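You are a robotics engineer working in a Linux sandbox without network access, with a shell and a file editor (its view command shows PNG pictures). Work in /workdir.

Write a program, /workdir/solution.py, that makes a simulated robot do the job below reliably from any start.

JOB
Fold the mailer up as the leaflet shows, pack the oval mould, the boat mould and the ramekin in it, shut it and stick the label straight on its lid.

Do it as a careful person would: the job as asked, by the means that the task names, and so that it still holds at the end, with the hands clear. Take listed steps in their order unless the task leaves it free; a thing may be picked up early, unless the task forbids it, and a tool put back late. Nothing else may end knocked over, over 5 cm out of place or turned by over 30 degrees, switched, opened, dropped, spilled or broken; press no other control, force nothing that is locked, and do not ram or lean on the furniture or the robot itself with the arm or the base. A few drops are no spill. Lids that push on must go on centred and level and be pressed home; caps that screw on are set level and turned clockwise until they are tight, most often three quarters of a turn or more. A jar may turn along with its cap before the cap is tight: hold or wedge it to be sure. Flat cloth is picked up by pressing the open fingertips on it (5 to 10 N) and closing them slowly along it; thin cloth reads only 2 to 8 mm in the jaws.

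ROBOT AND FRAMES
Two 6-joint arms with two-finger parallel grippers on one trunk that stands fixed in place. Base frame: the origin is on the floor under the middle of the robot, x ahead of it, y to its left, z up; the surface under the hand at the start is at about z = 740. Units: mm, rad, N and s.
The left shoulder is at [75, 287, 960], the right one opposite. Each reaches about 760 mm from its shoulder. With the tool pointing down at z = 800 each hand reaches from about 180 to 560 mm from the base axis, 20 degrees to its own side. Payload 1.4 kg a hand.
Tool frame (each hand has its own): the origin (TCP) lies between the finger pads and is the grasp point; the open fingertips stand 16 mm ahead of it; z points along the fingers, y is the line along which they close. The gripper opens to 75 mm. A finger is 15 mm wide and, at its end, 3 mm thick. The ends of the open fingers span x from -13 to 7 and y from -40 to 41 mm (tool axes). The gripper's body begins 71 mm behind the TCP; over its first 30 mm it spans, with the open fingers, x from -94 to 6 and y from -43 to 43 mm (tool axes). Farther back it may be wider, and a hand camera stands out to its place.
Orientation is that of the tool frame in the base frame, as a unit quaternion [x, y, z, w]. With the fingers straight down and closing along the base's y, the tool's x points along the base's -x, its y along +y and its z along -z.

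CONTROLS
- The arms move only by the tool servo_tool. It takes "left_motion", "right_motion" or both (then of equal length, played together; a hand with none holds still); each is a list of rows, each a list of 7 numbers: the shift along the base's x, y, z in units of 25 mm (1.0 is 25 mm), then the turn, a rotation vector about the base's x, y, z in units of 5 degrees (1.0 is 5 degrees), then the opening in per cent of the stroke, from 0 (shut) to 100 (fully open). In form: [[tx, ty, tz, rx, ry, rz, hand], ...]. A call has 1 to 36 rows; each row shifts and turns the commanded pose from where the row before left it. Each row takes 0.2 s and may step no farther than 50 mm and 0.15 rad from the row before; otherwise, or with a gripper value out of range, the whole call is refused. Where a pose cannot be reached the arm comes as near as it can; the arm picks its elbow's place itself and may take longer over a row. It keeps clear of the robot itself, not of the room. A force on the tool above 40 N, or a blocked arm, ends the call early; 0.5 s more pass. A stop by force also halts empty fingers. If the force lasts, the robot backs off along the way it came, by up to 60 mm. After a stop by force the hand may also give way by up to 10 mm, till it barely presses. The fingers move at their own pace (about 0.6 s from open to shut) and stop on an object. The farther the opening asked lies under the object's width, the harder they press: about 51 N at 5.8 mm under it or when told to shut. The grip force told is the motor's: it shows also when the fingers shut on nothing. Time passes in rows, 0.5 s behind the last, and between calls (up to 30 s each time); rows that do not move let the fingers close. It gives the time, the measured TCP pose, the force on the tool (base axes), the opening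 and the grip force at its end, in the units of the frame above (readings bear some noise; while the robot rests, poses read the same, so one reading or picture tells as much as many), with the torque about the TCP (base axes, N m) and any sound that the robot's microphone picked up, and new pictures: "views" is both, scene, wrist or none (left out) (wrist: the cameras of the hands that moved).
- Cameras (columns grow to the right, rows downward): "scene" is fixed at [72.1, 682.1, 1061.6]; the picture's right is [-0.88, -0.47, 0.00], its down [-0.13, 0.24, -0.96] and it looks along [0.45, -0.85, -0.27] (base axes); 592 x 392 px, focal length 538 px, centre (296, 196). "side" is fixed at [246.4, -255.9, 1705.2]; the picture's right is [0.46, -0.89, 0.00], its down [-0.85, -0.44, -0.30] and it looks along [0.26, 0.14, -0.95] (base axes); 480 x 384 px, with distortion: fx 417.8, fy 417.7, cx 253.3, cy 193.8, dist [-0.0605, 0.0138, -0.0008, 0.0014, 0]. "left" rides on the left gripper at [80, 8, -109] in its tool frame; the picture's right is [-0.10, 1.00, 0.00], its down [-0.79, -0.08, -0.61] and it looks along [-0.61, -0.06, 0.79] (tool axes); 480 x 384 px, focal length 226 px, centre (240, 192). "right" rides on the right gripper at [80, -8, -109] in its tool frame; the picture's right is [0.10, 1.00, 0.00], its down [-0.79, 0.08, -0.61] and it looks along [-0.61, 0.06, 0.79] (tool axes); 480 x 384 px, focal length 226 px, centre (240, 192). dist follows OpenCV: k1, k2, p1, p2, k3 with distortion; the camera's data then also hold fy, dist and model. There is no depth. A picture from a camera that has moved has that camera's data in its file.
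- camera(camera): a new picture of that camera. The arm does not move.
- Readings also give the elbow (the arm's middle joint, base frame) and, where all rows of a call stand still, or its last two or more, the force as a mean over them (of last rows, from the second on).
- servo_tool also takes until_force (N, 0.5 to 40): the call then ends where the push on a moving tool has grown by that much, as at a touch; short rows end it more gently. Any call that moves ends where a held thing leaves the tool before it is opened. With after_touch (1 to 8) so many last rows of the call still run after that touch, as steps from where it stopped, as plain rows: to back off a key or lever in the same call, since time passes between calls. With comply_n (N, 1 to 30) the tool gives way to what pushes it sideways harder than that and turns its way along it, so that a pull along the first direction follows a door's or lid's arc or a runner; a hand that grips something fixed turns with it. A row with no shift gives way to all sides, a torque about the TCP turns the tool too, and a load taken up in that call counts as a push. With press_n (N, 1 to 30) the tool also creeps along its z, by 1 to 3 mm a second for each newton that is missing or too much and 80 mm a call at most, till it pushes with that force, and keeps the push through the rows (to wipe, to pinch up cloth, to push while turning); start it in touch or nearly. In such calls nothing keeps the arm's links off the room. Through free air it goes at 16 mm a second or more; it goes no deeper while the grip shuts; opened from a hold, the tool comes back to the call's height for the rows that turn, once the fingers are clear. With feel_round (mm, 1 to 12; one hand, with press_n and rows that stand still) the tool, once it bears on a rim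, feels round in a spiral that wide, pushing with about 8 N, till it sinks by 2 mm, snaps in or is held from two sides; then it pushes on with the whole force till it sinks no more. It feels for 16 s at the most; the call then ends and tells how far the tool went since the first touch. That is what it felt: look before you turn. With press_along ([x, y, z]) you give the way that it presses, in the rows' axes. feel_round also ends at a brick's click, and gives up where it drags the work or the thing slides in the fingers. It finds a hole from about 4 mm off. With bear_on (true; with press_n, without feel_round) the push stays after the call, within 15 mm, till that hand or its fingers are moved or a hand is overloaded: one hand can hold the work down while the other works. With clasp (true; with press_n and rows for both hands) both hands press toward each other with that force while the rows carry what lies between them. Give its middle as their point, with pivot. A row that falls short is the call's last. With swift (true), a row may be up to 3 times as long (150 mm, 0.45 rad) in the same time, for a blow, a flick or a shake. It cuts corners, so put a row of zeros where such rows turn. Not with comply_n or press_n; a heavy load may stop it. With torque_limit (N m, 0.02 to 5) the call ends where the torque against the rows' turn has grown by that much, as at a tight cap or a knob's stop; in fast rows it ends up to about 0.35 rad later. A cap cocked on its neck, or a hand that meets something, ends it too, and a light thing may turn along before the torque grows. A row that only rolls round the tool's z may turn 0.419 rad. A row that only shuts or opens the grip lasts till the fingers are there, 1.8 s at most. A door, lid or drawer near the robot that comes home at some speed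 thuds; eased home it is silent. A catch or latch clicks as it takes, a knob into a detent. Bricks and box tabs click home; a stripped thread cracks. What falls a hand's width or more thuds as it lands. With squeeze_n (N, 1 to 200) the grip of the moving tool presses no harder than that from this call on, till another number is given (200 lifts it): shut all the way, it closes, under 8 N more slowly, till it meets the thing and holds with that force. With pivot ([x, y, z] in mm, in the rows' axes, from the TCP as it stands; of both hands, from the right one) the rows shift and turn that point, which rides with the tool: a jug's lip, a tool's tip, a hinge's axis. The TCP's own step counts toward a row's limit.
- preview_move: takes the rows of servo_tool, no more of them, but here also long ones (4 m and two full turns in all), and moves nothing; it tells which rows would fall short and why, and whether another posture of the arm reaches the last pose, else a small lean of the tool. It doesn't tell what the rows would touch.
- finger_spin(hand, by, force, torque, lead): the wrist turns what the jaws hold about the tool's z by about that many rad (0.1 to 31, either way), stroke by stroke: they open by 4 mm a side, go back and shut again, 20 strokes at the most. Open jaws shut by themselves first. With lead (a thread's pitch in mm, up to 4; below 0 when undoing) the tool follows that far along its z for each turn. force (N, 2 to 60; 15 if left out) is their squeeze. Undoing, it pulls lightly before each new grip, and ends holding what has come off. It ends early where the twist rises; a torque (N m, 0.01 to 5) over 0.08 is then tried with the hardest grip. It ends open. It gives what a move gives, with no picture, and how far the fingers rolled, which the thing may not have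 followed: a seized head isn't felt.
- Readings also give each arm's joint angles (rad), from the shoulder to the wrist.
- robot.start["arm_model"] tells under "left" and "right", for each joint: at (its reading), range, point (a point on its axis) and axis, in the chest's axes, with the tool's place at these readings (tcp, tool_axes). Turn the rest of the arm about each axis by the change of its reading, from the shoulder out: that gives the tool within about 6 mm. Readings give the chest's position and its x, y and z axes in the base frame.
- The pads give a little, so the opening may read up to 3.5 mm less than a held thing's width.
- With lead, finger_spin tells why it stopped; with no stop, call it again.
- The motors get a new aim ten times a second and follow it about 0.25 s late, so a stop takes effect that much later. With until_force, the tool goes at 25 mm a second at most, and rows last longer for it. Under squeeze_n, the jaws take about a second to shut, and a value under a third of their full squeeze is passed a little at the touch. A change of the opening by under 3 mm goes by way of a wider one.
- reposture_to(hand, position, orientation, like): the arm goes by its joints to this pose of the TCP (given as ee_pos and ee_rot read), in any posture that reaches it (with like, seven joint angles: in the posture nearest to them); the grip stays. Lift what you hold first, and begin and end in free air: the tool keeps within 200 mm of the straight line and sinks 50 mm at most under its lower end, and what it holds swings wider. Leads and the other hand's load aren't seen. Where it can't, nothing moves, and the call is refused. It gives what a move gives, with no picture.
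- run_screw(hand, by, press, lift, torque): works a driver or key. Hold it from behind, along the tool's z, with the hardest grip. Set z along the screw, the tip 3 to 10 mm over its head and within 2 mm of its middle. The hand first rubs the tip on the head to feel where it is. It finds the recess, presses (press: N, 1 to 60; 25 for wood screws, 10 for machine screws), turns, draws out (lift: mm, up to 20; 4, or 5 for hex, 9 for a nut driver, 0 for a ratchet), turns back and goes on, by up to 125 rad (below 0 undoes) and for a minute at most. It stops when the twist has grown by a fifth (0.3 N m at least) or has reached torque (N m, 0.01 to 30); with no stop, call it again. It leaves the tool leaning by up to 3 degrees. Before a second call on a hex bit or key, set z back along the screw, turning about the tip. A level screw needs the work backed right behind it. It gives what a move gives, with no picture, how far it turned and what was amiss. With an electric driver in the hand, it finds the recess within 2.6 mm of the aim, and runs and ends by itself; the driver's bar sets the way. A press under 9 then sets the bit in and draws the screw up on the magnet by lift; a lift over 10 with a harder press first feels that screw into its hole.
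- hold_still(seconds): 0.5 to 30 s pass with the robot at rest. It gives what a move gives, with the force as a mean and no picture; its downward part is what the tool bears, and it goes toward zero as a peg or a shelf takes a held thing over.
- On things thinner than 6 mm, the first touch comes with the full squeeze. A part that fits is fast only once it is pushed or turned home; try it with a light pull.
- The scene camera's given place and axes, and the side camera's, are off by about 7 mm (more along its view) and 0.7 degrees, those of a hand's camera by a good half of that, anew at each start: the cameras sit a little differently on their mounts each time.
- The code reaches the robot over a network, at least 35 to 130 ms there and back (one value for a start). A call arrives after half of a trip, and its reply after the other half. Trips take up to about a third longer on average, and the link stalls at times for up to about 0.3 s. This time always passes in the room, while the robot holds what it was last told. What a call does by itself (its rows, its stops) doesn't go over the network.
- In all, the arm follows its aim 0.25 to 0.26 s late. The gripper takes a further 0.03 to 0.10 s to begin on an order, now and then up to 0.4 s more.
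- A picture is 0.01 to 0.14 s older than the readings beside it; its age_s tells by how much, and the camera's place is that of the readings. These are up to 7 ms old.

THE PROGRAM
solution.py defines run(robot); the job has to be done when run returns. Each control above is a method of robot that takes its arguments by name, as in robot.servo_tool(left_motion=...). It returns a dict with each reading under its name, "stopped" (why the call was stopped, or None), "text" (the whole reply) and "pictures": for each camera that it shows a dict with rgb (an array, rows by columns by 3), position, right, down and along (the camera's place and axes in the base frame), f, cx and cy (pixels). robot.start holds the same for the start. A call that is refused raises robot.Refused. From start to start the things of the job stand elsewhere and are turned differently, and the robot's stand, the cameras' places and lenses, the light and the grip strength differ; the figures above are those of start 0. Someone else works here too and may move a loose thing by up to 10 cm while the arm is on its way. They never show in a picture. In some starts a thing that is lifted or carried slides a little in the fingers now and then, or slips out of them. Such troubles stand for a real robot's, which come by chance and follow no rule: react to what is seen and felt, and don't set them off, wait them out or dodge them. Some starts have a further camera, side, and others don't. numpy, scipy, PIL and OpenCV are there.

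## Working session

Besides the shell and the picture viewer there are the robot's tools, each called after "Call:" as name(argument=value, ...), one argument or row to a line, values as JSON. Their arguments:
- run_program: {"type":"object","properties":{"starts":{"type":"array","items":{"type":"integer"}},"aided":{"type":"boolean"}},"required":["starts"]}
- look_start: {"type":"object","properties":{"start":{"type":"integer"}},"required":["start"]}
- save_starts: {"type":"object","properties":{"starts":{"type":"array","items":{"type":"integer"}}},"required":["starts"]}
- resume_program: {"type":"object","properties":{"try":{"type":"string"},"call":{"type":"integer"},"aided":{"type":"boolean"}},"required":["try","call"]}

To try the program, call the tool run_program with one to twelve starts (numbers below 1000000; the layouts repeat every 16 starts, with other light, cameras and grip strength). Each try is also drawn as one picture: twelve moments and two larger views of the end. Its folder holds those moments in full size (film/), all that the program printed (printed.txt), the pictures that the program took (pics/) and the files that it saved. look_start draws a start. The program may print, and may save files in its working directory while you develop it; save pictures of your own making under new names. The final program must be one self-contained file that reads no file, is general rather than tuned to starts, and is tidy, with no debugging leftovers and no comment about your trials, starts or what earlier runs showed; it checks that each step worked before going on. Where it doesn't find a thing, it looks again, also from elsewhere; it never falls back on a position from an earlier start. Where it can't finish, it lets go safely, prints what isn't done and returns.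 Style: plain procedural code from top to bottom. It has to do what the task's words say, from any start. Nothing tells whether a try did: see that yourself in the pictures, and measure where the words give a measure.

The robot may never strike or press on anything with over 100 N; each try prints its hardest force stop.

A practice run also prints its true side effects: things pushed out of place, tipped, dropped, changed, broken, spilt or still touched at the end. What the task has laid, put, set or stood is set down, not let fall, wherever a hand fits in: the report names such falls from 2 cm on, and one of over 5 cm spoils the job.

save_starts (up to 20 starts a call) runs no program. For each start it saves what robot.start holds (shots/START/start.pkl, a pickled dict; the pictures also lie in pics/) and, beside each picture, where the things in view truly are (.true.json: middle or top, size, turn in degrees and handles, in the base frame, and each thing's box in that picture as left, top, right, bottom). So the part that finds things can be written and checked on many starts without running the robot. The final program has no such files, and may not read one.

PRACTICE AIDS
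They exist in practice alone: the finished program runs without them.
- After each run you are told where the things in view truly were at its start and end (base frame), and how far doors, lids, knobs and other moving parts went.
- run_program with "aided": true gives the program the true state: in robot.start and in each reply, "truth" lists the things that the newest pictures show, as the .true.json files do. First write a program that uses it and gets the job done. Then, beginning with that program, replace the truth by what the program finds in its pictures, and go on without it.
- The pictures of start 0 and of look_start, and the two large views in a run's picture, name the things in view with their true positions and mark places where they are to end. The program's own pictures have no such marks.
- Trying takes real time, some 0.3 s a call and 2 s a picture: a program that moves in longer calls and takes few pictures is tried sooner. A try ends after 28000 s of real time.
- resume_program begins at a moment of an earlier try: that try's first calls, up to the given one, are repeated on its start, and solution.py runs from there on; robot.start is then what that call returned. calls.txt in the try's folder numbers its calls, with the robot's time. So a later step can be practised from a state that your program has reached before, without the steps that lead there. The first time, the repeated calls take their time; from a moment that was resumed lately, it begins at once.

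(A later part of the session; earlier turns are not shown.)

```bash
cd /workdir && cat kin.py vis.py cal.py dev.py devlog.py mk.sh o.sh
```

```text
import numpy as np
from scipy.spatial.transform import Rotation as Rot
SIDE={'left':1,'right':-1}
LO=np.array([-2.583,-1.535,0.035,-1.535,0.035,-2.059]); HI=np.array([3.019,2.059,3.054,1.535,3.106,2.059])
Q0=np.array([0,0,np.pi/2,0,np.pi/2,0])
def rotv(v):
    a=np.sqrt(v[0]*v[0]+v[1]*v[1]+v[2]*v[2])
    if a<1e-12: return np.eye(3)
    x,y,z=v[0]/a,v[1]/a,v[2]/a; K=np.array([[0,-z,y],[z,0,-x],[-y,x,0]])
    return np.eye(3)+np.sin(a)*K+(1-np.cos(a))*K@K
def logr(R): return Rot.from_matrix(R).as_rotvec()
def pose(R,p):
    T=np.eye(4);T[:3,:3]=R;T[:3,3]=p;return T
def inv(T): return pose(T[:3,:3].T,-T[:3,:3].T@T[:3,3])
def fk(h,q):
    s=SIDE[h]
    P=np.array([[60,0,919.],[80,0,960],[80,0,1224],[325,0,1284],[399,0,1284],[434.3,0,1284]])+[0,300*s,0]
    A=np.array([[0,0,-s],[0,1,0],[0,1,0],[0,1,0],[0,0,s],[-s,0,0.]])
    R=np.eye(3);t=np.zeros(3);Pw=[];Aw=[]
    for j in range(6):
        Pw.append(R@P[j]+t);Aw.append(R@A[j])
        r=rotv(A[j]*(q[j]-Q0[j])); t=t+R@(P[j]-r@P[j]); R=R@r
    T=pose(R@np.array([[0,0,1],[0,1,0],[-1,0,0.]]),R@np.array([565.3,300*s,1240])+t)
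    return T,np.array(Pw),np.array(Aw)
def jac(T,P,A): return np.vstack([np.cross(A,T[:3,3]-P).T,A.T])
def ik(h,Tg,q=None,n=60):
    q=np.array([0.5,0.5,1.2,1.0,1.57,0.]) if q is None else np.array(q,float)
    W=np.array([1,1,1,200,200,200.])
    for i in range(n):
        T,P,A=fk(h,q); e=np.r_[Tg[:3,3]-T[:3,3],logr(Tg[:3,:3]@T[:3,:3].T)]*W
        if np.abs(e).max()<0.02: break
        J=jac(T,P,A)*W[:,None]
        d=np.linalg.solve(J.T@J+100*np.eye(6),J.T@e); d*=min(1,0.4/np.abs(d).max())
        q=np.clip(q+d,LO,HI)
    return q,np.linalg.norm(e)
def six(r,h): return np.delete(np.array(r[h+'_joint angles']),2)
def readpose(r,h): return pose(Rot.from_quat(r[h+'_ee_rot']).as_matrix(),r[h+'_ee_pos'])
def campose(c): return pose(np.column_stack([c['right'],c['down'],c['along']]),c['position'])
import numpy as np, cv2
from kin import *
from scipy.ndimage import map_coordinates
THICK=3.0
def _half():
    wing=[(111+44*t-21.8*t*(1-t),77+48*t+21.8*t*(1-t)) for t in np.linspace(0,1,6)]
    return dict(
     outer=('base',88.2,[(-53,88.2),(-53,146.3),(-48.9,146.3),(48.9,146.3),(53,146.3),(53,88.2)],(2,5)),
     top=('outer',146.3,[(-48.9,146.3),(-48.9,153.1),(48.9,153.1),(48.9,146.3)],(1,3)),
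     inner=('top',153.1,[(-48.7,153.1),(-45.8,209),(45.8,209),(48.7,153.1)],(3,)),
     fear=('front',84.8,[(-106.7,84.8),(-105.4,106.5),(-91.2,131.4),(-58,131.4),(-54.5,127),(-54,84.8)],(5,)),
     bear=('back',84.8,[(54,84.8),(54.5,127),(58,131.4),(91.2,131.4),(105.4,106.5),(106.7,84.8)],(5,)),
     wing=('lid',77,wing+[(184.8,125),(201.3,77)],(7,)))
def build():
    corner=[(237.2+22.8*np.sin(t),49.3+22.8*np.cos(t)) for t in np.linspace(0,np.pi/2,5)]
    notch=[(-108.5+12*np.cos(t),12*np.sin(t)) for t in np.linspace(-np.pi/2,np.pi/2,7)]
    P={'base':(None,None,None,[(-51.5,-88.2),(-51.5,88.2),(51.5,88.2),(51.5,-88.2)],(0,1,2,3)),
       'front':('base',(-51.5,0),(0,1,0),[(-51.5,84.8),(-51.5,-84.8),(-108.5,-84.8),*notch,(-108.5,84.8)],(0,1,10)),
       'back':('base',(51.5,0),(0,-1,0),[(51.5,-84.8),(51.5,84.8),(109.1,84.8),(109.1,-84.8)],(0,1,2,3)),
       'lid':('back',(109.1,0),(0,-1,0),[(109.1,-77),(109.1,77),(210,77),(210,-77)],(0,1,2,3)),
       'flap':('lid',(210,0),(0,-1,0),[(210,-72.1),(210,72.1),*corner,*[(x,-y) for x,y in corner[::-1]]],(0,))}
    for tag,s in (('L',1),('R',-1)):
        for n,(par,y,poly,creases) in _half().items():
            P[n+tag]=(par+tag if par in('outer','top') else par,(0,s*y),(s,0,0),[(a,s*b) for a,b in poly],creases)
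    return P
PANELS=build(); NAMES=list(PANELS); IDX={n:i for i,n in enumerate(NAMES)}
POLY=[np.array(PANELS[n][3],float) for n in NAMES]
def frames(ang):
    F=[]
    for n,(par,pt,ax,_,_) in PANELS.items():
        if par is None: F.append(np.eye(4)); continue
        R=rotv(np.array(ax)*np.radians(ang.get(n,0.))); c=np.array([*pt,THICK/2])
        F.append(F[IDX[par]]@pose(R,c-R@c))
    return np.array(F)
def samples(gap=5.0):
    out=[]
    def add(i,poly,creases,sign):
        poly=np.array(poly,float); nxt=np.roll(poly,-1,0); area=np.sum(poly[:,0]*nxt[:,1]-poly[:,1]*nxt[:,0])
        for k,(a,b) in enumerate(zip(poly,nxt)):
            L=np.linalg.norm(b-a); n=max(1,int(L/gap)); d=(b-a)/L; nrm=np.array([d[1],-d[0]])*np.sign(area)*sign
            for t in (np.arange(n)+1)/(n+1): out.append([i,*(a+(b-a)*t),*nrm,k in creases])
    for i,n in enumerate(NAMES): add(i,POLY[i],PANELS[n][4],1)
    for s in (1,-1): add(0,[(-10.6,78.8*s),(10.6,78.8*s),(10.6,83.3*s),(-10.6,83.3*s)],(),-1)
    return np.array(out)
SAMP=samples()
MASKS=[]
for poly in POLY:
    m=np.zeros((800,800),np.uint8); cv2.fillPoly(m,[np.int32(np.round((poly+400)*16))],1,shift=4); MASKS.append(m)
MASKS=np.array(MASKS)
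FOC,CEN=225.7,np.array([239.5,191.5])
def proj(C,P):
    Q=(P-C[:3,3])@C[:3,:3]; return Q[...,:2]/np.maximum(Q[...,2:],1)*FOC+CEN
def rays(C,u): return np.c_[(u-CEN)/FOC,np.ones(len(u))]@C[:3,:3].T
def cast(F,o,d):
    """distance along rays d from o to each panel's mid-plane (inf where it misses)"""
    out=np.full((len(F),len(d)),np.inf)
    for i,T in enumerate(F):
        oo=(o-T[:3,3])@T[:3,:3]; dd=d@T[:3,:3]; t=(THICK/2-oo[2])/np.where(np.abs(dd[:,2])<1e-9,1e-9,dd[:,2])
        p=np.clip(np.round(oo[:2]+dd[:,:2]*t[:,None])+400,0,799).astype(int)
        out[i]=np.where((t>0)&(MASKS[i,p[:,1],p[:,0]]>0),t,np.inf)
    return out
def hand_hulls(w):
    f=np.array([[6,0,17],[6,3,17],[-6,0,17],[-6,3,17],[6,26,-62],[6,0,-62],[-70,0,-62],[-70,22,-62],[-50,12,-33]],float)+[0,w/2,0]
    box=lambda x0,x1,y,z0,z1: np.array([[x,b,z] for x in (x0,x1) for b in(-y,y) for z in (z0,z1)],float)
    return [f,f*[1,-1,1],box(-94,6,max(46,w/2+26),-68,-56),box(-94,6,48,-100,-62),box(-76,-12,32,-230,-100)]
def draw_hulls(mask,C,hulls,val=1):
    for H in hulls:
        Q=(H-C[:3,3])@C[:3,:3]
        near=Q[:,2]<8
        if near.all(): continue
        if near.any():
            a=Q[~near][:,None];b=Q[near][None]; t=(a[...,2]-8)/(a[...,2]-b[...,2]); Q=np.r_[Q[~near],(a+(b-a)*t[...,None]).reshape(-1,3)]
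        u=np.clip(Q[:,:2]/Q[:,2:]*FOC+CEN,-3e4,3e4)
        cv2.fillConvexPoly(mask,cv2.convexHull(np.int32(u)),val)
def edge_points(F,C):
    """model edge samples that show against something that is not card"""
    i=SAMP[:,0].astype(int); T=F[i]; o=C[:3,3]
    up=np.einsum('ij,ij->i',o-T[:,:3,3],T[:,:3,2])>THICK/2
    loc=np.c_[SAMP[:,1:3],up*THICK]; P=np.einsum('ijk,ik->ij',T[:,:3,:3],loc)+T[:,:3,3]
    N=np.einsum('ijk,ik->ij',T[:,:3,:2],SAMP[:,3:5]); u=proj(C,P); t=proj(C,P+np.cross(T[:,:3,2],N))-u
    t/=np.linalg.norm(t,axis=1)[:,None]+1e-9; n=np.c_[-t[:,1],t[:,0]]; across=((proj(C,P+N)-u)*n).sum(1); n*=np.sign(across)[:,None]
    depth=(P-o)@C[:3,2]
    hit=cast(F,o,rays(C,u)); hit[i,np.arange(len(i))]=np.inf
    seen=(hit.min(0)>depth-8)&(depth>15)&(np.abs(across)*depth/FOC>0.12)
    behind=cast(F,o,rays(C,u+n*(1.5+2.5*FOC/np.maximum(depth,15))[:,None])).min(0)
    slot=np.arange(len(i))>=len(i)-10
    return i,loc,u,n,seen,np.isfinite(behind)&~slot,depth
def find_edges(f,u,n,reach):
    s=np.arange(-reach-1.5,reach+1.51,0.5); Q=u[:,None]+n[:,None]*s[None,:,None]
    V=map_coordinates(f,[Q[...,1],Q[...,0]],order=1,mode='nearest'); G=V[:,:-4]-V[:,4:]; k=G.argmax(1); g=G.max(1)
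    w=np.maximum(G-0.6*g[:,None],0)*(np.abs(np.arange(G.shape[1])-k[:,None])<4)
    return (w*s[2:-2]).sum(1)/(w.sum(1)+1e-9),g
def cardness(rgb):
    a=cv2.GaussianBlur(rgb.astype(np.float32),(0,0),0.7); return a[...,0]-0.7*a[...,1]
def rob(r,c): return np.sign(r)*c*np.sqrt(np.log1p((r/c)**2))
def solve(f,x,n=3,eps=1e-3):
    for _ in range(n):
        r=f(x); J=np.array([(f(x+eps*e)-r)/eps for e in np.eye(len(x))]).T
        x=x-np.linalg.solve(J.T@J+1e-9*np.eye(len(x)),J.T@r)
    return x
from core import *
from vis import *
MOUNT={'left':pose(rotv([-0.496,-0.5479,1.6017]),[80.12,7.89,-108.47]),'right':pose(rotv([-0.5337,-0.4839,1.4153]),[79.84,-7.92,-109.5])}
FINGER=np.array([[5,26.6,-61],[5,21.3,-42],[5,12.2,-22],[5,6,-3],[5.5,2.9,16],[5.5,0.1,16],[-3.5,-0.2,16],[-10.7,-1.1,5],[-45.8,1.2,-33]])
FLAT=frames({})
def nudge(T,x): return T@pose(rotv(np.radians(x[:3])),x[3:6])
def planar(x,y,a): return pose(rotv([0,0,np.radians(a)]),[x,y,TABLE])
def heading(B): return np.degrees(np.arctan2(B[1,0],B[0,0]))
def arm_hulls(h):
    T,P,A=fk(h,joints(h)); cube=np.array([[a,b,c] for a in(-1,1) for b in(-1,1) for c in(-1,1)],float)
    out=[at(T,H) for H in hand_hulls(S['r'][h+'_width'])]+[at(T,np.r_[cube*16+[88,0,-118],cube*6+[-20,0,-118]])]
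    return out+[np.r_[P[2]+cube*38,P[3]+cube*38],np.r_[P[3]+cube*35,P[4]+cube*35,P[4]*1.9-P[5]*0.9+cube*30]]
def view_of(h,pic):
    M=S[h].get('mount',MOUNT[h]); C=true_pose(h)@M
    own=np.zeros((384,480),np.uint8); draw_hulls(own,M,hand_hulls(S['r'][h+'_width']))
    mask=cv2.dilate(own,np.ones((9,9) if 'mount' in S[h] else (25,25))); mask[:4]=mask[-4:]=1; mask[:,:4]=mask[:,-4:]=1
    other=np.zeros_like(own); draw_hulls(other,C,arm_hulls(OTHER[h])); mask|=cv2.dilate(other,np.ones((9,9)))
    return dict(h=h,rgb=pic['rgb'],f=cardness(pic['rgb']),mask=mask,q=S[h]['q']+sag(h,S[h]['q']),C=C,width=S['r'][h+'_width'])
def look(robot,h):
    r=robot.camera(camera=h); return view_of(h,r['pictures'][h])
def colours(rgb):
    a=cv2.GaussianBlur(rgb.astype(np.float32),(0,0),0.8)+3
    grey=np.median(a[345:380,170:310].reshape(-1,3),0); a=a*(grey.mean()/grey*[0.98,0.98,1.04])**0.7
    total=a.sum(2); rg=(a[...,0]-a[...,1])/total; gb=(a[...,1]-a[...,2])/total
    return (rg>0.04)&(gb>0.035)&(gb<rg*2.2)&(total>70),(rg<-0.04)&(gb>0)
def fit_mount(h,views):
    t=np.concatenate([k+(np.arange(n)+1)/(n+1) for k,n in enumerate([4,4,4,5,3,3,3,5])]); k=t.astype(int)
    D=FINGER[k+1]-FINGER[k]; P=FINGER[k]+D*(t-k)[:,None]+[0,37.45,0]
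    P=np.r_[P,P*[1,-1,1]]; D=np.r_[D,-D*[1,-1,1]]; M=MOUNT[h]
    d=proj(M,P+D*0.01)-proj(M,P); n=np.c_[-d[:,1],d[:,0]]/np.linalg.norm(d,axis=1)[:,None]
    fs=[cv2.GaussianBlur(v['rgb'].astype(np.float32),(0,0),0.6)@np.float32([0.7,1,-0.7]) for v in views if v['width']>73]
    g=np.arange(-11,11.1,1.); ts=np.stack(np.meshgrid(g,g,g[::2]),-1).reshape(-1,3)
    Q=((P-M[:3,3])@M[:3,:3])[None]-ts[:,None]; U=Q[...,:2]/Q[...,2:]*FOC+CEN; score=0
    for f in fs:
        f=np.log(np.maximum(cv2.GaussianBlur(f,(0,0),0.8),0)+10); s=lambda U:map_coordinates(f,[U[...,1],U[...,0]],order=1)
        score=score+np.clip(s(U+2*n)-s(U-2*n),0,0.5).sum(1)
    x=np.r_[0,0,0,ts[score.argmax()]]
    for reach in (4,3,2,2,2):
        u=proj(nudge(M,x),P); found=[find_edges(-f,u,n,reach) for f in fs]
        off=np.array([o for o,_ in found]); w=np.array([g>12 for _,g in found])/np.sqrt(1+(off/(reach/4))**2)/np.sqrt(len(fs))
        x=solve(lambda x:np.r_[((((proj(nudge(M,x),P)-u)*n).sum(1)-off)*w).ravel(),x*[2,2,2,.2,.2,.2]],x,1)
    return nudge(M,x)
def blank_distance():
    m=MASKS.max(0); m=cv2.morphologyEx(m,cv2.MORPH_CLOSE,np.ones((5,5)))
    return cv2.distanceTransform(1-m,cv2.DIST_L2,5)-cv2.distanceTransform(m,cv2.DIST_L2,5)
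BLANK=blank_distance()
def blank_gap(p): return map_coordinates(BLANK,[p[...,1]+400,p[...,0]+400],order=1,mode='nearest')
def on_plane(C,u,z):
    d=rays(C,u); return C[:3,3]+d*((z-C[2,3])/np.minimum(d[:,2],-0.05))[:,None]
def card_contour(v):
    """pixels where the largest patch of card borders on the green table, and pixels within that patch"""
    card,green=colours(v['rgb']); card=cv2.morphologyEx(np.uint8(card&(v['mask']==0)),cv2.MORPH_OPEN,np.ones((5,5)))
    n,lab,stats,_=cv2.connectedComponentsWithStats(card)
    if n<2 or stats[1:,4].max()<1500: return None
    card=np.uint8(np.isin(lab,1+np.flatnonzero(stats[1:,4]>0.15*stats[1:,4].max())))
    edge=(card>cv2.erode(card,np.ones((3,3))))&(cv2.dilate(np.uint8(green),np.ones((7,7)))>0)&(cv2.dilate(v['mask'],np.ones((5,5)))==0)
    pick=lambda m,n:np.argwhere(m)[:,::-1][::max(1,int(m.sum())//n)].astype(float)
    return pick(edge,150),pick(card>0,60)
def find_blank(v):
    """the flat blank's pose, searched for over the whole table"""
    found=card_contour(v)
    if found is None or len(found[0])<40: return None
    edge,inside=found; E=on_plane(v['C'],edge,TABLE+THICK)[:,:2]; I=on_plane(v['C'],inside,TABLE+THICK)[:,:2]
    g=np.stack(np.meshgrid(np.arange(200,600,12.),np.arange(-300,230,12.)),-1).reshape(-1,1,2); best=[]
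    for a in np.arange(-60,61,6.):
        R=planar(0,0,a)[:2,:2]; cost=np.minimum(np.abs(blank_gap((E[::2]-g)@R)),25).mean(1)+np.clip(blank_gap((I-g)@R),0,25).mean(1)
        best.append((cost.min(),*g[cost.argmin(),0],a))
    fits=[rough_fit(v,planar(*b[1:]),edge) for b in sorted(best)[:4]]
    cost,C=min(fits,key=lambda f:f[0])
    return C if cost<1.5 else None
def rough_fit(v,B,edge,scales=(12,8,6,4,3,2,2)):
    C=inv(B)@v['C']; x=np.zeros(6)
    def gaps(x):
        Cx=nudge(C,x); P=on_plane(Cx,edge,THICK); return blank_gap(P)*FOC/np.linalg.norm(P-Cx[:3,3],axis=1)
    for c in scales:
        for _ in range(2):
            w=1/np.sqrt(1+(gaps(x)/c)**2); x=solve(lambda x:np.r_[gaps(x)*w,x*np.repeat([0.5,0.06],3)*c],x,1,0.05)
    return np.median(np.abs(gaps(x))),nudge(C,x)
def match_edges(v,F,C,reach):
    i,loc,u,n,seen,oncard,_=edge_points(F,C); k=np.clip(np.int32(u),0,[479,383])
    ok=np.flatnonzero(seen&~oncard&(v['mask'][k[:,1],k[:,0]]==0))
    off,g=find_edges(v['f'],u[ok],n[ok],reach); good=g>6; k=ok[good]
    return i[k],loc[k],u[k]+n[k]*off[good,None],n[k],len(ok)
def edge_gaps(F,C,m):
    T=F[m[0]]; return ((proj(C,np.einsum('ijk,ik->ij',T[:,:3,:3],m[1])+T[:,:3,3])-m[2])*m[3]).sum(1)
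def fine_fit(v,C):
    for reach in (5,4,3,2,2):
        m=match_edges(v,FLAT,C,reach); w=1/np.sqrt(1+(edge_gaps(FLAT,C,m)/(reach/4))**2)
        C=nudge(C,solve(lambda x:np.r_[edge_gaps(FLAT,nudge(C,x),m)*w,x*0.1],np.zeros(6),1))
    good=np.abs(edge_gaps(FLAT,C,m))<0.8
    return C,tuple(a[good] for a in m[:4]),good.sum()/max(m[4],1)
def fit_arms(views,B):
    """joint offsets, camera leans and the blank's pose that explain all views together"""
    def unpack(x): return {h:(np.radians(x[3+12*k:9+12*k]),nudge(S[h]['mount'],x[9+12*k:15+12*k])) for k,h in enumerate(HANDS)},planar(*x[:3])
    def cost(x,pixels):
        arms,B=unpack(x); out=[]
        for v in views:
            off,M=arms[v['h']]; T=fk(v['h'],v['q']+off)[0]; C=inv(B)@T@M
            if pixels: out.append(edge_gaps(FLAT,C,v['match'])*3/np.sqrt(len(v['match'][0])))
            out.append(np.r_[at(inv(C),[0,0,0])-at(inv(v['seen']),[0,0,0]),logr(C[:3,:3].T@v['seen'][:3,:3])*150]*(0.15 if pixels else 0.5))
            out.append((T[:3,3]-fk(v['h'],v['q'])[0][:3,3])/25)
        return np.concatenate(out+[x[3:]/np.tile([2,4,4,5,3,4,.3,.3,.3,.6,.6,.6],2)])
    x=np.r_[B[0,3],B[1,3],heading(B),np.zeros(24)]
    x=solve(lambda x:cost(x,True),solve(lambda x:cost(x,False),x,3),2)
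    arms,B=unpack(x)
    for v in views: v['rms']=np.sqrt(np.mean(edge_gaps(FLAT,inv(B)@fk(v['h'],v['q']+arms[v['h']][0])[0]@arms[v['h']][1],v['match'])**2))
    return arms,B
def gaze(h,az,tilt,roll,target,dist):
    """tool pose whose camera has the target in the free part of its picture"""
    T=tool(az,tilt,roll,[0,0,0]); C=T@MOUNT[h]; d=C[:3,:3]@[0,-0.36,0.93]
    return shifted(T,np.array(target)-d*dist-C[:3,3])
def rest(h): return tool(-20*SIDE[h],15,0,[330,230*SIDE[h],930])
def measure_blank(v,B=None):
    C=None
    if B is not None:
        found=card_contour(v)
        if found is not None and len(found[0])>30:
            cost,C=rough_fit(v,B,found[0]); C=C if cost<1.5 else None
    C=find_blank(v) if C is None else C
    if C is None: return False
    v['seen'],v['match'],share=fine_fit(v,C); v['share']=share
    return share>0.45 and len(v['match'][0])>50
def flatten(B): return planar(B[0,3],B[1,3],heading(B))
def calibrate(robot):
    views=[]; every=[]; B=None
    for y in (150,60,240):
        play(robot,{h:track(h,[tool(-15*SIDE[h],12,0,[350,SIDE[h]*max(y,120)+(y<100)*-70,960])],grip=75,step=40,still=2) for h in HANDS})
        for h in HANDS:
            v=look(robot,h); every.append(v)
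            if measure_blank(v): views.append(v)
        if views: break
    if not views: return False
    for h in HANDS: S[h]['mount']=fit_mount(h,[v for v in every if v['h']==h])
    arms,B=fit_arms(views,flatten(views[0]['C']@inv(views[0]['seen'])))
    for h in HANDS: S[h]['off']=arms[h][0]; S[h]['aim']=true_pose(h)
    for h in HANDS:
        s=SIDE[h]; az=np.degrees(np.arctan2(B[1,3]-300*s,B[0,3]-60)); o=OTHER[h]
        for k,(da,tilt,roll,y,dist) in enumerate([(0,30,0,30,260),(-25,40,-65,60,230),(-20,20,20,70,240),(25,25,50,0,250)]):
            T=gaze(h,az+da*s,tilt,roll*s,at(B,[20,y*s,0]),dist)
            T=shifted(T,[0,0,max(0,TABLE+75-at(T,TIP)[2])])
            if ik(h,T,joints(h))[1]>3: print('skip',h,k); continue
            tracks={h:track(h,[T],step=40,rstep=0.13,still=2)}
            if k==0: tracks[o]=track(o,[shifted(rest(o),[0,-60*s+B[1,3]/2,0])],step=40,rstep=0.13)
            play(robot,tracks); v=look(robot,h); every.append(v)
            if measure_blank(v,B): views.append(v)
    for h in HANDS: S[h]['mount']=fit_mount(h,[v for v in every if v['h']==h])
    arms,B=fit_arms(views,B)
    for h in HANDS: S[h]['off'],S[h]['mount']=arms[h]; S[h]['aim']=true_pose(h)
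    S['box']=B
    print('cal',len(every),[(v['h'][0],len(v['match'][0]),round(float(v['share']),2),round(float(v['rms']),1)) for v in views],B[:2,3].round(1),round(heading(B),1),*[np.degrees(S[h]['off']).round(1) for h in HANDS])
    return True
import sys,pickle,os,builtins,time,traceback
import numpy as np, devlog, core
np.set_printoptions(precision=1,suppress=True,linewidth=200)
R=[None]; SEEN={}
def short(n): return n[7:].replace('left ','L').replace('right ','R').replace('front ear','fear').replace('back ear','bear').replace(' wall','').replace('wall ','').replace('lid wing','wing').replace('tuck ','')
def truth():
    t=R[0].last.get('truth') or []
    return ' '.join(f"{short(a['name'])}={a['now']:.0f}" for a in sorted(t,key=lambda a:short(a['name'])) if 'now' in a and abs(SEEN.get(a['name'],0)-a['now'])>1.5 and not SEEN.update({a['name']:a['now']}))+' '+' '.join(f"@{a['centre']} {a['yaw']+90:.0f} t{a['tilt']}" for a in t if a['name']=='mailer')
def P(*a): print(*a,truth())
def mark(name):
    pickle.dump((R[0].n,core.S),open(f'mark_{name}.pkl','wb')); print('MARK',name)
def launch(robot,fn,resume=None):
    robot=devlog.Proxy(robot); R[0]=robot; f=open('out.txt','w'); t0=time.time()
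    builtins.print=lambda *a,**k:(f.write(' '.join(map(str,(robot.n,)+a))+'\n'),f.flush())
    for m in list(sys.modules.values()):
        if getattr(m,'__file__','') and str(m.__file__).startswith('/workdir/') and hasattr(m,'mark'): m.mark=mark; m.note=P
    if resume:
        robot.n,s=pickle.load(open(resume,'rb')); core.S.update(s)
    else: core.begin(robot.start)
    try: fn(robot)
    except Exception: print(traceback.format_exc())
    mark('end'); print('END real',round(time.time()-t0),'cpu',round(time.process_time()),'sim',robot.last.get('time_s'))
import pickle, copy
class Proxy:
    def __init__(s,robot,state=None):
        s._r=robot; s.start=robot.start; s.Refused=robot.Refused; s._f=open('log.pkl','wb'); s.n=0; s.known={}; s.tag=''; s.last=robot.start
        s._dump('start',{},robot.start)
    def _dump(s,name,kw,r):
        s.known.update({a['name']:a for a in r.get('truth') or []})
        pickle.dump(dict(n=s.n,name=name,kw=kw,r=r,tag=s.tag),s._f); s._f.flush()
    def __getattr__(s,name):
        f=getattr(s._r,name)
        def call(**kw):
            r=f(**kw); s.n+=1; s._dump(name,kw,r); s.last=r; return r
        return call
def load(path):
    out=[]
    with open(path+'/log.pkl','rb') as f:
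        while True:
            try: out.append(pickle.load(f))
            except EOFError: return out
#!/bin/bash
# usage: mk.sh module func [run mark]   -> writes stub; prints call number for resume
RES=None
if [ -n "$3" ]; then RES="'/workdir/runs/$3/mark_$4.pkl'"; python3 -c "import pickle;print('resume call',pickle.load(open($RES,'rb'))[0])"; fi
cat > /workdir/solution.py <<EE
import sys,os
os.environ['OPENBLAS_NUM_THREADS']='1'
sys.path.insert(0,'/workdir')
import dev,$1
def run(robot): dev.launch(robot,$1.$2,$RES)
EE
#!/bin/bash
# print out.txt of the newest run(s)
n=${1:-$(ls /workdir/runs | tail -1 | cut -c1-3)}
for d in /workdir/runs/${n}_*; do echo "== $(basename $d)"; tail -n ${2:-60} $d/out.txt | cut -c1-260; done
```

```bash
cd /workdir && cat viz.py exp9.py replay.py; cat runs/054*/out.txt | tail -70
```

```text
"""dev only: renderer and clearance checks"""
from cal import *
from scipy.spatial import ConvexHull,cKDTree
CUBE=np.array([[a,b,c] for a in(-1,1) for b in(-1,1) for c in(-1,1)],float)
def cyl(a,b,r):
    a=np.array(a,float);b=np.array(b,float);d=(b-a)/np.linalg.norm(b-a);u=np.cross(d,[0.3,0.5,0.81]);u/=np.linalg.norm(u);v=np.cross(d,u)
    c=np.array([np.cos(t)*u+np.sin(t)*v for t in np.arange(10)*np.pi/5])*r
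    return np.r_[a+c,b+c]
def boxp(x0,x1,y0,y1,z0,z1): return np.array([[x,y,z] for x in(x0,x1) for y in(y0,y1) for z in(z0,z1)],float)
SEC=[(16,-3.5,5.5,3),(-3,-18,5,6),(-22,-35.5,5,12.2),(-42,-62,5,21.3),(-52,-94,5,24),(-61,-94,5,26.6)]
def hand_parts(w,s=1):
    out={}
    for sg,n in((1,'f+'),(-1,'f-')):
        for k,(a,b) in enumerate(zip(SEC,SEC[1:])):
            out[n+str(k)]=np.array([[x,sg*(w/2+y),z] for z,x0,x1,t in(a,b) for x,y in((x0,0),(x1,0),(x1,t),(x0,t*0.5))],float)
    out['body']=boxp(-94,6,-46,46,-101,-61); out['wrist']=cyl([-44,0,-101],[-44,0,-195],30)
    out['cam']=CUBE*15+[88,8*s,-118]; out['stalk']=cyl([-20,0,-118],[80,8*s,-118],5)
    return out
def arm_parts(h,T,w,q=None):
    if q is None: q,e=ik(h,T)
    _,P,A=fk(h,q); out={k:at(T,v) for k,v in hand_parts(w,SIDE[h]).items()}
    out['j5']=cyl(P[4]-A[4]*30,P[4]+A[4]*62,32); out['l4']=cyl(P[3],P[4]+A[4]*45,28); out['j4']=cyl(P[3]-A[3]*38,P[3]+A[3]*38,32)
    out['fore']=cyl(P[2]+(P[3]-P[2])*0.1,P[3],34); out['upper']=cyl(P[1],P[2],38)
    return out
def card_parts(B,ang):
    F=frames(ang); return {n:at(B@F[i],np.r_[np.c_[POLY[i],np.zeros(len(POLY[i]))],np.c_[POLY[i],np.full(len(POLY[i]),3.)]]) for i,n in enumerate(NAMES)}
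def cloud(V,gap=3.0):
    H=ConvexHull(V,qhull_options='QJ'); out=[]
    for a,b,c in V[H.simplices]:
        n=int(max(np.linalg.norm(b-a),np.linalg.norm(c-a),np.linalg.norm(c-b))/gap)+1; i,j=np.triu_indices(n+1); u=i/n; v=(j-i)/n
        out.append(a+np.outer(u,b-a)+np.outer(v,c-a))
    return np.concatenate(out)
def gap(U,V):
    """distance between two convex point sets (negative: overlap), by separating directions"""
    v=U.mean(0)-V.mean(0); best=-1e9
    for i in range(60):
        n=np.linalg.norm(v)
        if n<1e-3: break
        w=U[(U@v).argmin()]-V[(V@v).argmax()]; best=max(best,w@v/n)
        if n-best<0.2: return best
        d=w-v; v=v+d*np.clip(-(v@d)/(d@d+1e-12),0,1)
    if best>0: return best
    E=np.r_[ConvexHull(U,qhull_options='QJ').equations[:,:3],-ConvexHull(V,qhull_options='QJ').equations[:,:3],DIRS]
    return max(best,((V@E.T).min(0)-(U@E.T).max(0)).max())
DIRS=np.random.default_rng(0).normal(size=(400,3)); DIRS/=np.linalg.norm(DIRS,axis=1)[:,None]
def gaps(A_,B_,lim=12):
    out={}
    for a,U in A_.items():
        for b,V in B_.items():
            if np.any(U.min(0)-V.max(0)>lim) or np.any(V.min(0)-U.max(0)>lim): continue
            g=gap(U,V); k=(a[:2] if a[0]=='f' and a[1] in '+-' else a,b[:2] if b[0]=='f' and b[1] in '+-' else b)
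            if g<lim: out[k]=min(out.get(k,99),g)
    return ' '.join(f'{a}/{b}={g:.0f}' for (a,b),g in sorted(out.items(),key=lambda x:x[1]))
def render(groups,target,az,el,scale=1.0,size=(400,330)):
    W,H=size; d=-np.array([np.cos(np.radians(el))*np.cos(np.radians(az)),np.cos(np.radians(el))*np.sin(np.radians(az)),np.sin(np.radians(el))])
    r=np.array([-np.sin(np.radians(az)),np.cos(np.radians(az)),0]); R=np.column_stack([r,np.cross(d,r),d])
    img=np.full((H,W,3),235,np.uint8); Z=np.full((H,W),1e9); ID=np.zeros((H,W),int); k=0
    for parts,col in groups:
        for n,V in parts.items():
            k+=n[-1] not in '1234' or n[0]!='f'; Q=(V-target)@R*scale+[W/2,H/2,0]; hull=ConvexHull(Q,qhull_options='QJ')
            for s,e in zip(hull.simplices,hull.equations):
                if e[2]>-0.02: continue
                m=np.zeros((H,W),np.uint8); cv2.fillConvexPoly(m,np.int32(np.round(Q[s,:2])),1); y,x=np.nonzero(m)
                z=np.clip(-(e[0]*x+e[1]*y+e[3])/e[2],Q[s,2].min(),Q[s,2].max()); ok=z<Z[y,x]; y,x=y[ok],x[ok]; Z[y,x]=z[ok]; ID[y,x]=k
                img[y,x]=np.clip(np.array(col)*(0.65+0.45*(e[:3]@[-0.35,-0.55,-0.75])),0,255)
    img[1:,1:][(ID[1:,1:]!=ID[:-1,1:])|(ID[1:,1:]!=ID[1:,:-1])]//=2
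    return img
def scene(B,ang,hands,edge=None,views=((180,20),(-90,10),(180,89)),scale=0.8,label='',only=None,size=(400,330)):
    edge=B[0,3]-90 if edge is None else edge
    g=[({'t':boxp(edge,900,-600,600,715,740)},(110,150,100)),(card_parts(B,ang),(110,170,220))]
    for h,(T,w,*q) in hands.items():
        p=arm_parts(h,T,w,*q); g.append(({k:v for k,v in p.items() if k not in('upper','fore')},(230,170,150) if h=='left' else (150,150,230)))
    im=np.hstack([render(g,B[:3,3]+[10,0,80],a,e,scale,size) for a,e in views]); cv2.putText(im,label,(4,14),0,0.45,(0,0,0),1)
    return im
def check(B,ang,hands,lim=10):
    p={h:arm_parts(h,*v) for h,v in hands.items()}; out=[]
    for h,v in hands.items():
        q,e=ik(h,v[0]); m=np.degrees(np.minimum(q-LO,HI-q))
        out.append(f"{h[0]}: q={np.degrees(q).round().astype(int)}"+(f' UNREACH {e:.0f}' if e>1 else '')+' '+gaps(p[h],card_parts(B,ang),lim)+' '+gaps({k:v for k,v in p[h].items() if k[0]!='f' or k=='fore'},{'table':boxp(200,900,-600,600,715,740),'stand':boxp(-100,130,-450,450,850,920)},20))
    if len(p)==2: out.append('LR: '+gaps(p['left'],p['right'],30))
    return ' | '.join(out)
def sym(**k):
    out={}
    for n,v in k.items():
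        if n in IDX: out[n]=v
        else: out[n+'L']=out[n+'R']=v
    return out
def sweep(B,h,items,side=0,other=None,lim=5,edge=200):
    """items: (label,key,angles)"""
    import ops
    S['box']=B; q=None
    for lab,k,ang in items:
        T,w,_=ops.kpose(h,k,side); q,e=ik(h,T,q); p=arm_parts(h,T,w,q); p.pop('upper')
        s=f"{lab}: "+(f'UNREACH {e:.0f} q={np.degrees(q).round()} ' if e>1 else '')+gaps(p,card_parts(B,ang),lim)+' '+gaps({k:v for k,v in p.items() if k[0]!='f' or k=='fore'},{'table':boxp(edge,900,-600,600,715,740),'stand':boxp(-100,130,-450,450,850,920)},15)
        if other is not None:
            To,wo,_=ops.kpose(OTHER[h],other); s+=' LR '+gaps(p,arm_parts(OTHER[h],To,wo),25)
        print(s)
from steps import *
import pickle
def tr(name): return [a for a in dev.R[0].known.values() if a['name']==name][0]
def G(p): return at(S['G'],p)
def shot(robot,h,az,tilt,roll,p,d,name):
    T=gaze(h,az,tilt,roll,p,d); e=ik(h,T,joints(h))[1]
    if e>2: print('skip',name,e); return
    go(robot,h,T,grip=75,step=35,still=2); v=look(robot,h); pickle.dump((v,S['G']),open(name+'.pkl','wb')); cv2.imwrite(name+'.png',v['rgb'][...,::-1]); P(name,tip(h))
def run(robot):
    robot.camera(camera='side'); sync()
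    for n in('oval mould','boat mould','ramekin','label'): print(tr(n))
    play(robot,{h:track(h,[rest(h)],step=35,grip=75) for h in HANDS})
    o,b,r,l=[G(tr(n)['centre']) for n in('oval mould','boat mould','ramekin','label')]
    shot(robot,L,0,25,0,b,190,'boat'); shot(robot,L,0,25,0,r,190,'ram'); shot(robot,L,0,0,0,(b+r)/2,250,'both')
    shot(robot,R,0,30,0,o,230,'oval'); shot(robot,R,0,30,0,l,190,'label'); shot(robot,R,-25,45,0,l,200,'label2'); shot(robot,R,0,60,0,l,220,'label3'); shot(robot,R,0,80,0,l,200,'label4')
"""dev: run a step function against the replies logged in a run"""
import pickle,devlog,dev,core,sys
class Done(Exception): pass
class Fake:
    class Refused(Exception): pass
    def __init__(s,run,n0):
        s.log=devlog.load('/workdir/runs/'+run); s.start=s.log[0]['r']; s.known={}; s.n=n0; s.last=s.start
        s.i=1 if n0 is None else next(i for i,e in enumerate(s.log) if i and e['n']>n0)
        for e in s.log[:s.i]: s.known.update({a['name']:a for a in e['r'].get('truth') or []})
    def __getattr__(s,name):
        def call(**kw):
            if s.i>=len(s.log): raise Done
            e=s.log[s.i]; s.i+=1; s.n=e['n']; s.last=e['r']; s.known.update({a['name']:a for a in e['r'].get('truth') or []}); return e['r']
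        return call
def setup(run,markfile=None):
    n=None
    if markfile: n,st=pickle.load(open('/workdir/runs/'+markfile,'rb')); core.S.update(st)
    r=Fake(run,n); dev.R[0]=r
    if not markfile: core.begin(r.start)
    for m in list(sys.modules.values()):
        if str(getattr(m,'__file__','')).startswith('/workdir/') and hasattr(m,'mark'): m.mark=lambda n:None
    return r
118 pinch 9.5 9.9 1.1 [] Rtop=76.3 Rinner=103 Rtop=76 @[399.0, -1.0, 742.0] 1 t0
119 pinch 9.1 9.4 2.6 [] Rtop=77.1  @[399.0, -1.0, 742.0] 1 t0
120 off []  @[399.0, -1.0, 742.0] 1 t0
121 seat [-1.5 65.3 49.3] ['click'] Rinner=85 Rtop=94 @[398.0, -1.0, 742.0] 1 t0
122 off ['click']  @[398.0, -1.0, 742.0] 1 t0
123 MARK sideR
128 grip [-50.8  46.   31.3] 2.4 back=85 @[397.0, -1.0, 742.0] 1 t1
130 at [-91.1  89.6  24.6]  @[397.0, -1.0, 742.0] 1 t1
131 ear 90 [-15.5  90.8  25.5] [-18.6  94.2  24. ] Lfear=81 @[401.0, -5.0, 742.0] 0 t1
132 ear 155 [-30.8  54.7  25.5] [-31.7  58.8  23.1] Lfear=164 @[399.0, -5.0, 742.0] 0 t0
133 off front=90.8 back~85.4 lid~? Lfear=86 @[399.0, -5.0, 742.0] 1 t0
134 rolled front=90.8 back=85.4 lid~?  @[396.0, -9.0, 767.0] 0 t16
135 under [ -2.9 176.4  66.1] Linner=3 Louter=5 @[396.0, -10.0, 767.0] 0 t17
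136 60 [ -4.6 146.8  90. ] front=91.0 back~85.4 lid~? Linner=7 Louter=52 Ltop=8 @[398.0, -1.0, 745.0] 1 t1
137 side [ -6.7  95.4 105. ] front=91.0 back~85.4 lid~? Louter=82 @[396.0, -4.0, 742.0] 1 t0
138 over [-8.  39.  61.1] [-5.4 37.4 60.9] Lfear=89 Linner=12 Louter=88 Ltop=85 @[396.0, -4.0, 742.0] 1 t0
138 MARK overleft
139 tuck 60 [ 1.8 55.1 28.4] 32.8 [] Lbear=94 Linner=48 Louter=90 Ltop=98 @[397.0, -4.0, 742.0] 1 t0
140 tuck 90 [ 6.8 73.7 26. ] 11.6 [] Lbear=90 Linner=105 Ltop=70 @[400.0, -6.0, 741.0] 0 t0
141 pinch 10.3 11.7 7.8 [] Ltop=69.7  @[400.0, -6.0, 741.0] 0 t0
142 pinch 9.9 11.6 7.9 [] Ltop=69.7  @[400.0, -6.0, 741.0] 0 t0
143 STOP stopped in row 2 (left hand): the held thing left the tool; the comman
144 pinch 9.5 12.8 0.0 [] Ltop=70.3 Linner=107 @[398.0, -3.0, 741.0] 1 t0
145 STOP stopped in row 2 (left hand): the held thing left the tool; the comman
146 pinch 9.1 12.8 0.4 [] Ltop=70.3  @[397.0, -2.0, 742.0] 1 t0
147 off [] Lfear=87 Linner=64 Louter=52 Ltop=53 @[397.0, 0.0, 743.0] 1 t1
148 seat [ 5.9 61.3 58.2] [] Linner=74 Ltop=46 @[398.0, -3.0, 741.0] 1 t0
149 off [] Lbear=88 Linner=64 Ltop=49 @[397.0, -2.0, 742.0] 1 t0
150 MARK sideL
155 lid [ 54.5  47.6 129.7] 2.1 front~90.5 back~85.4 lid=3.9 Louter=46 lid=4 @[405.0, 6.0, 742.0] 2 t0
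157 at [ 78.8 109.1 113.3] back=88 @[405.0, 6.0, 741.0] 2 t0
158 wing 45 [ 30.4 106.  112.1   0. ] [ 36.5 110.5 107.6] 0.0 Lwing=24 @[403.0, 5.0, 741.0] 3 t0
159 wing 90 [ 17.4  83.  112.1  43.3] [ 13.4  83.  108.4] 43.0 Louter=49 Ltop=54 Lwing=86 @[398.0, 5.0, 742.0] 3 t0
160 wing 135 [ 29.3  56.5 112.1  28.6] [ 30.8  58.4 109.5] 28.5 Lwing=145 @[400.0, 6.0, 742.0] 2 t0
161 wing 175 [ 48.7  45.3 112.1   0.3] [ 46.9  51.7 109.2] 5.4 Lwing=172 @[405.0, 4.0, 741.0] 2 t0
162 flat 5.4  @[405.0, 4.0, 741.0] 2 t0
163 hinge [ 51.7  59.1 107.5] 4.2  @[406.0, 5.0, 742.0] 1 t0
165 at [ 77.6 111.5 113.2] lid=2 @[409.0, 3.0, 742.0] 4 t0
166 wing 45 [ 30.4 106.  112.1   0. ] [ 31.8 106.2 109.2] 0.0 Rwing=33 @[406.0, 4.0, 742.0] 2 t0
167 wing 90 [ 17.4  83.  112.1  43.3] [ 11.   79.1 110.9] 43.3 Rwing=92 @[408.0, 4.0, 742.0] 3 t0
168 wing 135 [ 29.3  56.5 112.1  28.6] [ 32.5  55.4 112.9] 29.0 Rwing=139 @[410.0, 4.0, 742.0] 4 t0
169 wing 175 [ 48.7  45.3 112.1   0.3] [ 47.8  50.8 111.1] 5.5 Rwing=172 @[409.0, 6.0, 743.0] 3 t2
170 flat 5.4  @[408.0, 6.0, 743.0] 3 t2
170 MARK wings
171 off front~90.5 back=89.1 lid=1.6 Rwing=96 @[410.0, 6.0, 742.0] 4 t1
173 at [ 66.2  21.6 194.8] front~90.5 back=89.1 lid=1.4  @[410.0, 6.0, 742.0] 4 t1
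175 flap 25 18 4 [ 34.6  18.6 201.2] [ 50.3  60.5 107.6] 0.2 flap=20 @[408.0, 6.0, 741.0] 3 t0
176 flap 43 26 4.0 [ 29.3  19.1 197.7] [ 50.2  60.4 107.6] 1.6 flap=27 @[408.0, 6.0, 741.0] 2 t0
177 flap 51 55 4.8 [ 12.3  18.8 184.6] [ 49.2  60.  107.7] 11.5 back=90 flap=55 @[406.0, 6.0, 742.0] 2 t0
178 flap 80 88 4.3 [ -4.6  22.1 162. ] [ 50.3  59.9 107.8] 53.1 flap=39 @[407.0, 5.0, 742.0] 2 t0
179 flap 113 91 3.8 [ 11.4  22.1 159.4] [ 53.8  59.6 107.3] 42.9 lid=4 @[409.0, 5.0, 745.0] 4 t4
180 flap 116 93 4.6 [ 19.3  20.3 158.5] [ 56.9  60.1 106.4] 41.1 lid=8 @[411.0, 4.0, 748.0] 5 t8
181 flap 118 96 5.3999999999999995 [ 22.8  19.  157.3] [ 58.9  60.9 106.9] 39.8 lid=10 @[411.0, 5.0, 750.0] 6 t10
182 flap 121 105 6.199999999999999 [ 28.4  18.4 154.8] [ 60.7  61.3 106.1] 38.2 lid=15 @[412.0, 5.0, 754.0] 7 t14
183 flap 125 108 6.999999999999999 [ 32.6  18.7 154.9] [ 60.9  61.5 105.9] 34.9  @[412.0, 5.0, 754.0] 7 t14
184 flap 125 109 7.799999999999999 [ 33.4  18.6 155. ] [ 61.3  62.3 105.9] 34.9  @[412.0, 5.0, 754.0] 7 t15
185 flap 125 116 8.6 [ 34.7  18.1 153.4] [ 62.   62.5 105.6] 34.9 lid=17 @[412.0, 5.0, 756.0] 7 t16
186 let go front~90.5 back=88.5 lid=3.7 Ltop=52 Lwing=106 flap=43 lid=4 @[412.0, -2.0, 747.0] 14 t6
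186 MARK flap
187 close 20 [ 20.   36.   90.   -5.4  22.  123.   34.5] [-13.1  29.3 112.1] [ 19.4  29.2 122.3] Lwing=104 back=91 flap=41 lid=12 @[391.0, 7.0, 741.0] 6 t0
188 close 35 [ 35.   36.   90.  -19.9  22.  105.7  34.5] [-18.   29.7 101.7] [ 10.3  29.7 121.2] flap=47 lid=23 @[390.0, 7.0, 742.0] 6 t0
189 close 55 [ 38.4  36.   90.  -31.5  22.   78.   36. ] [-6.  19.5 98.2] [ 20.   20.7 123.6] flap=58 @[396.0, 15.0, 741.0] 5 t0
190 close 68 [ 41.8  36.   90.  -33.5  22.   58.5  38.5] [-11.2  17.4  74.6] [ 15.5  18.1 103.3] flap=46 lid=43 @[413.0, 23.0, 741.0] 5 t0
191 wide [ 7.2 16.8 98.3] flap=22 lid=45 @[405.0, 23.0, 741.0] 4 t0
192 shut [ 0.5 16.5 62.5] [] flap=-60 lid=89 @[409.0, 25.0, 741.0] 3 t0
193 STOP stopped in row 5 (right hand): the held thing left the tool; the comma
194 done front~90.5 back~91.3 lid~55.1 Linner=62 flap=-18 @[398.0, 11.0, 741.0] -3 t0
196 front~90.5 back~91.3 lid~55.1  @[398.0, 11.0, 741.0] -3 t0
196 MARK end
196 END real 305 cpu 5 sim None
```

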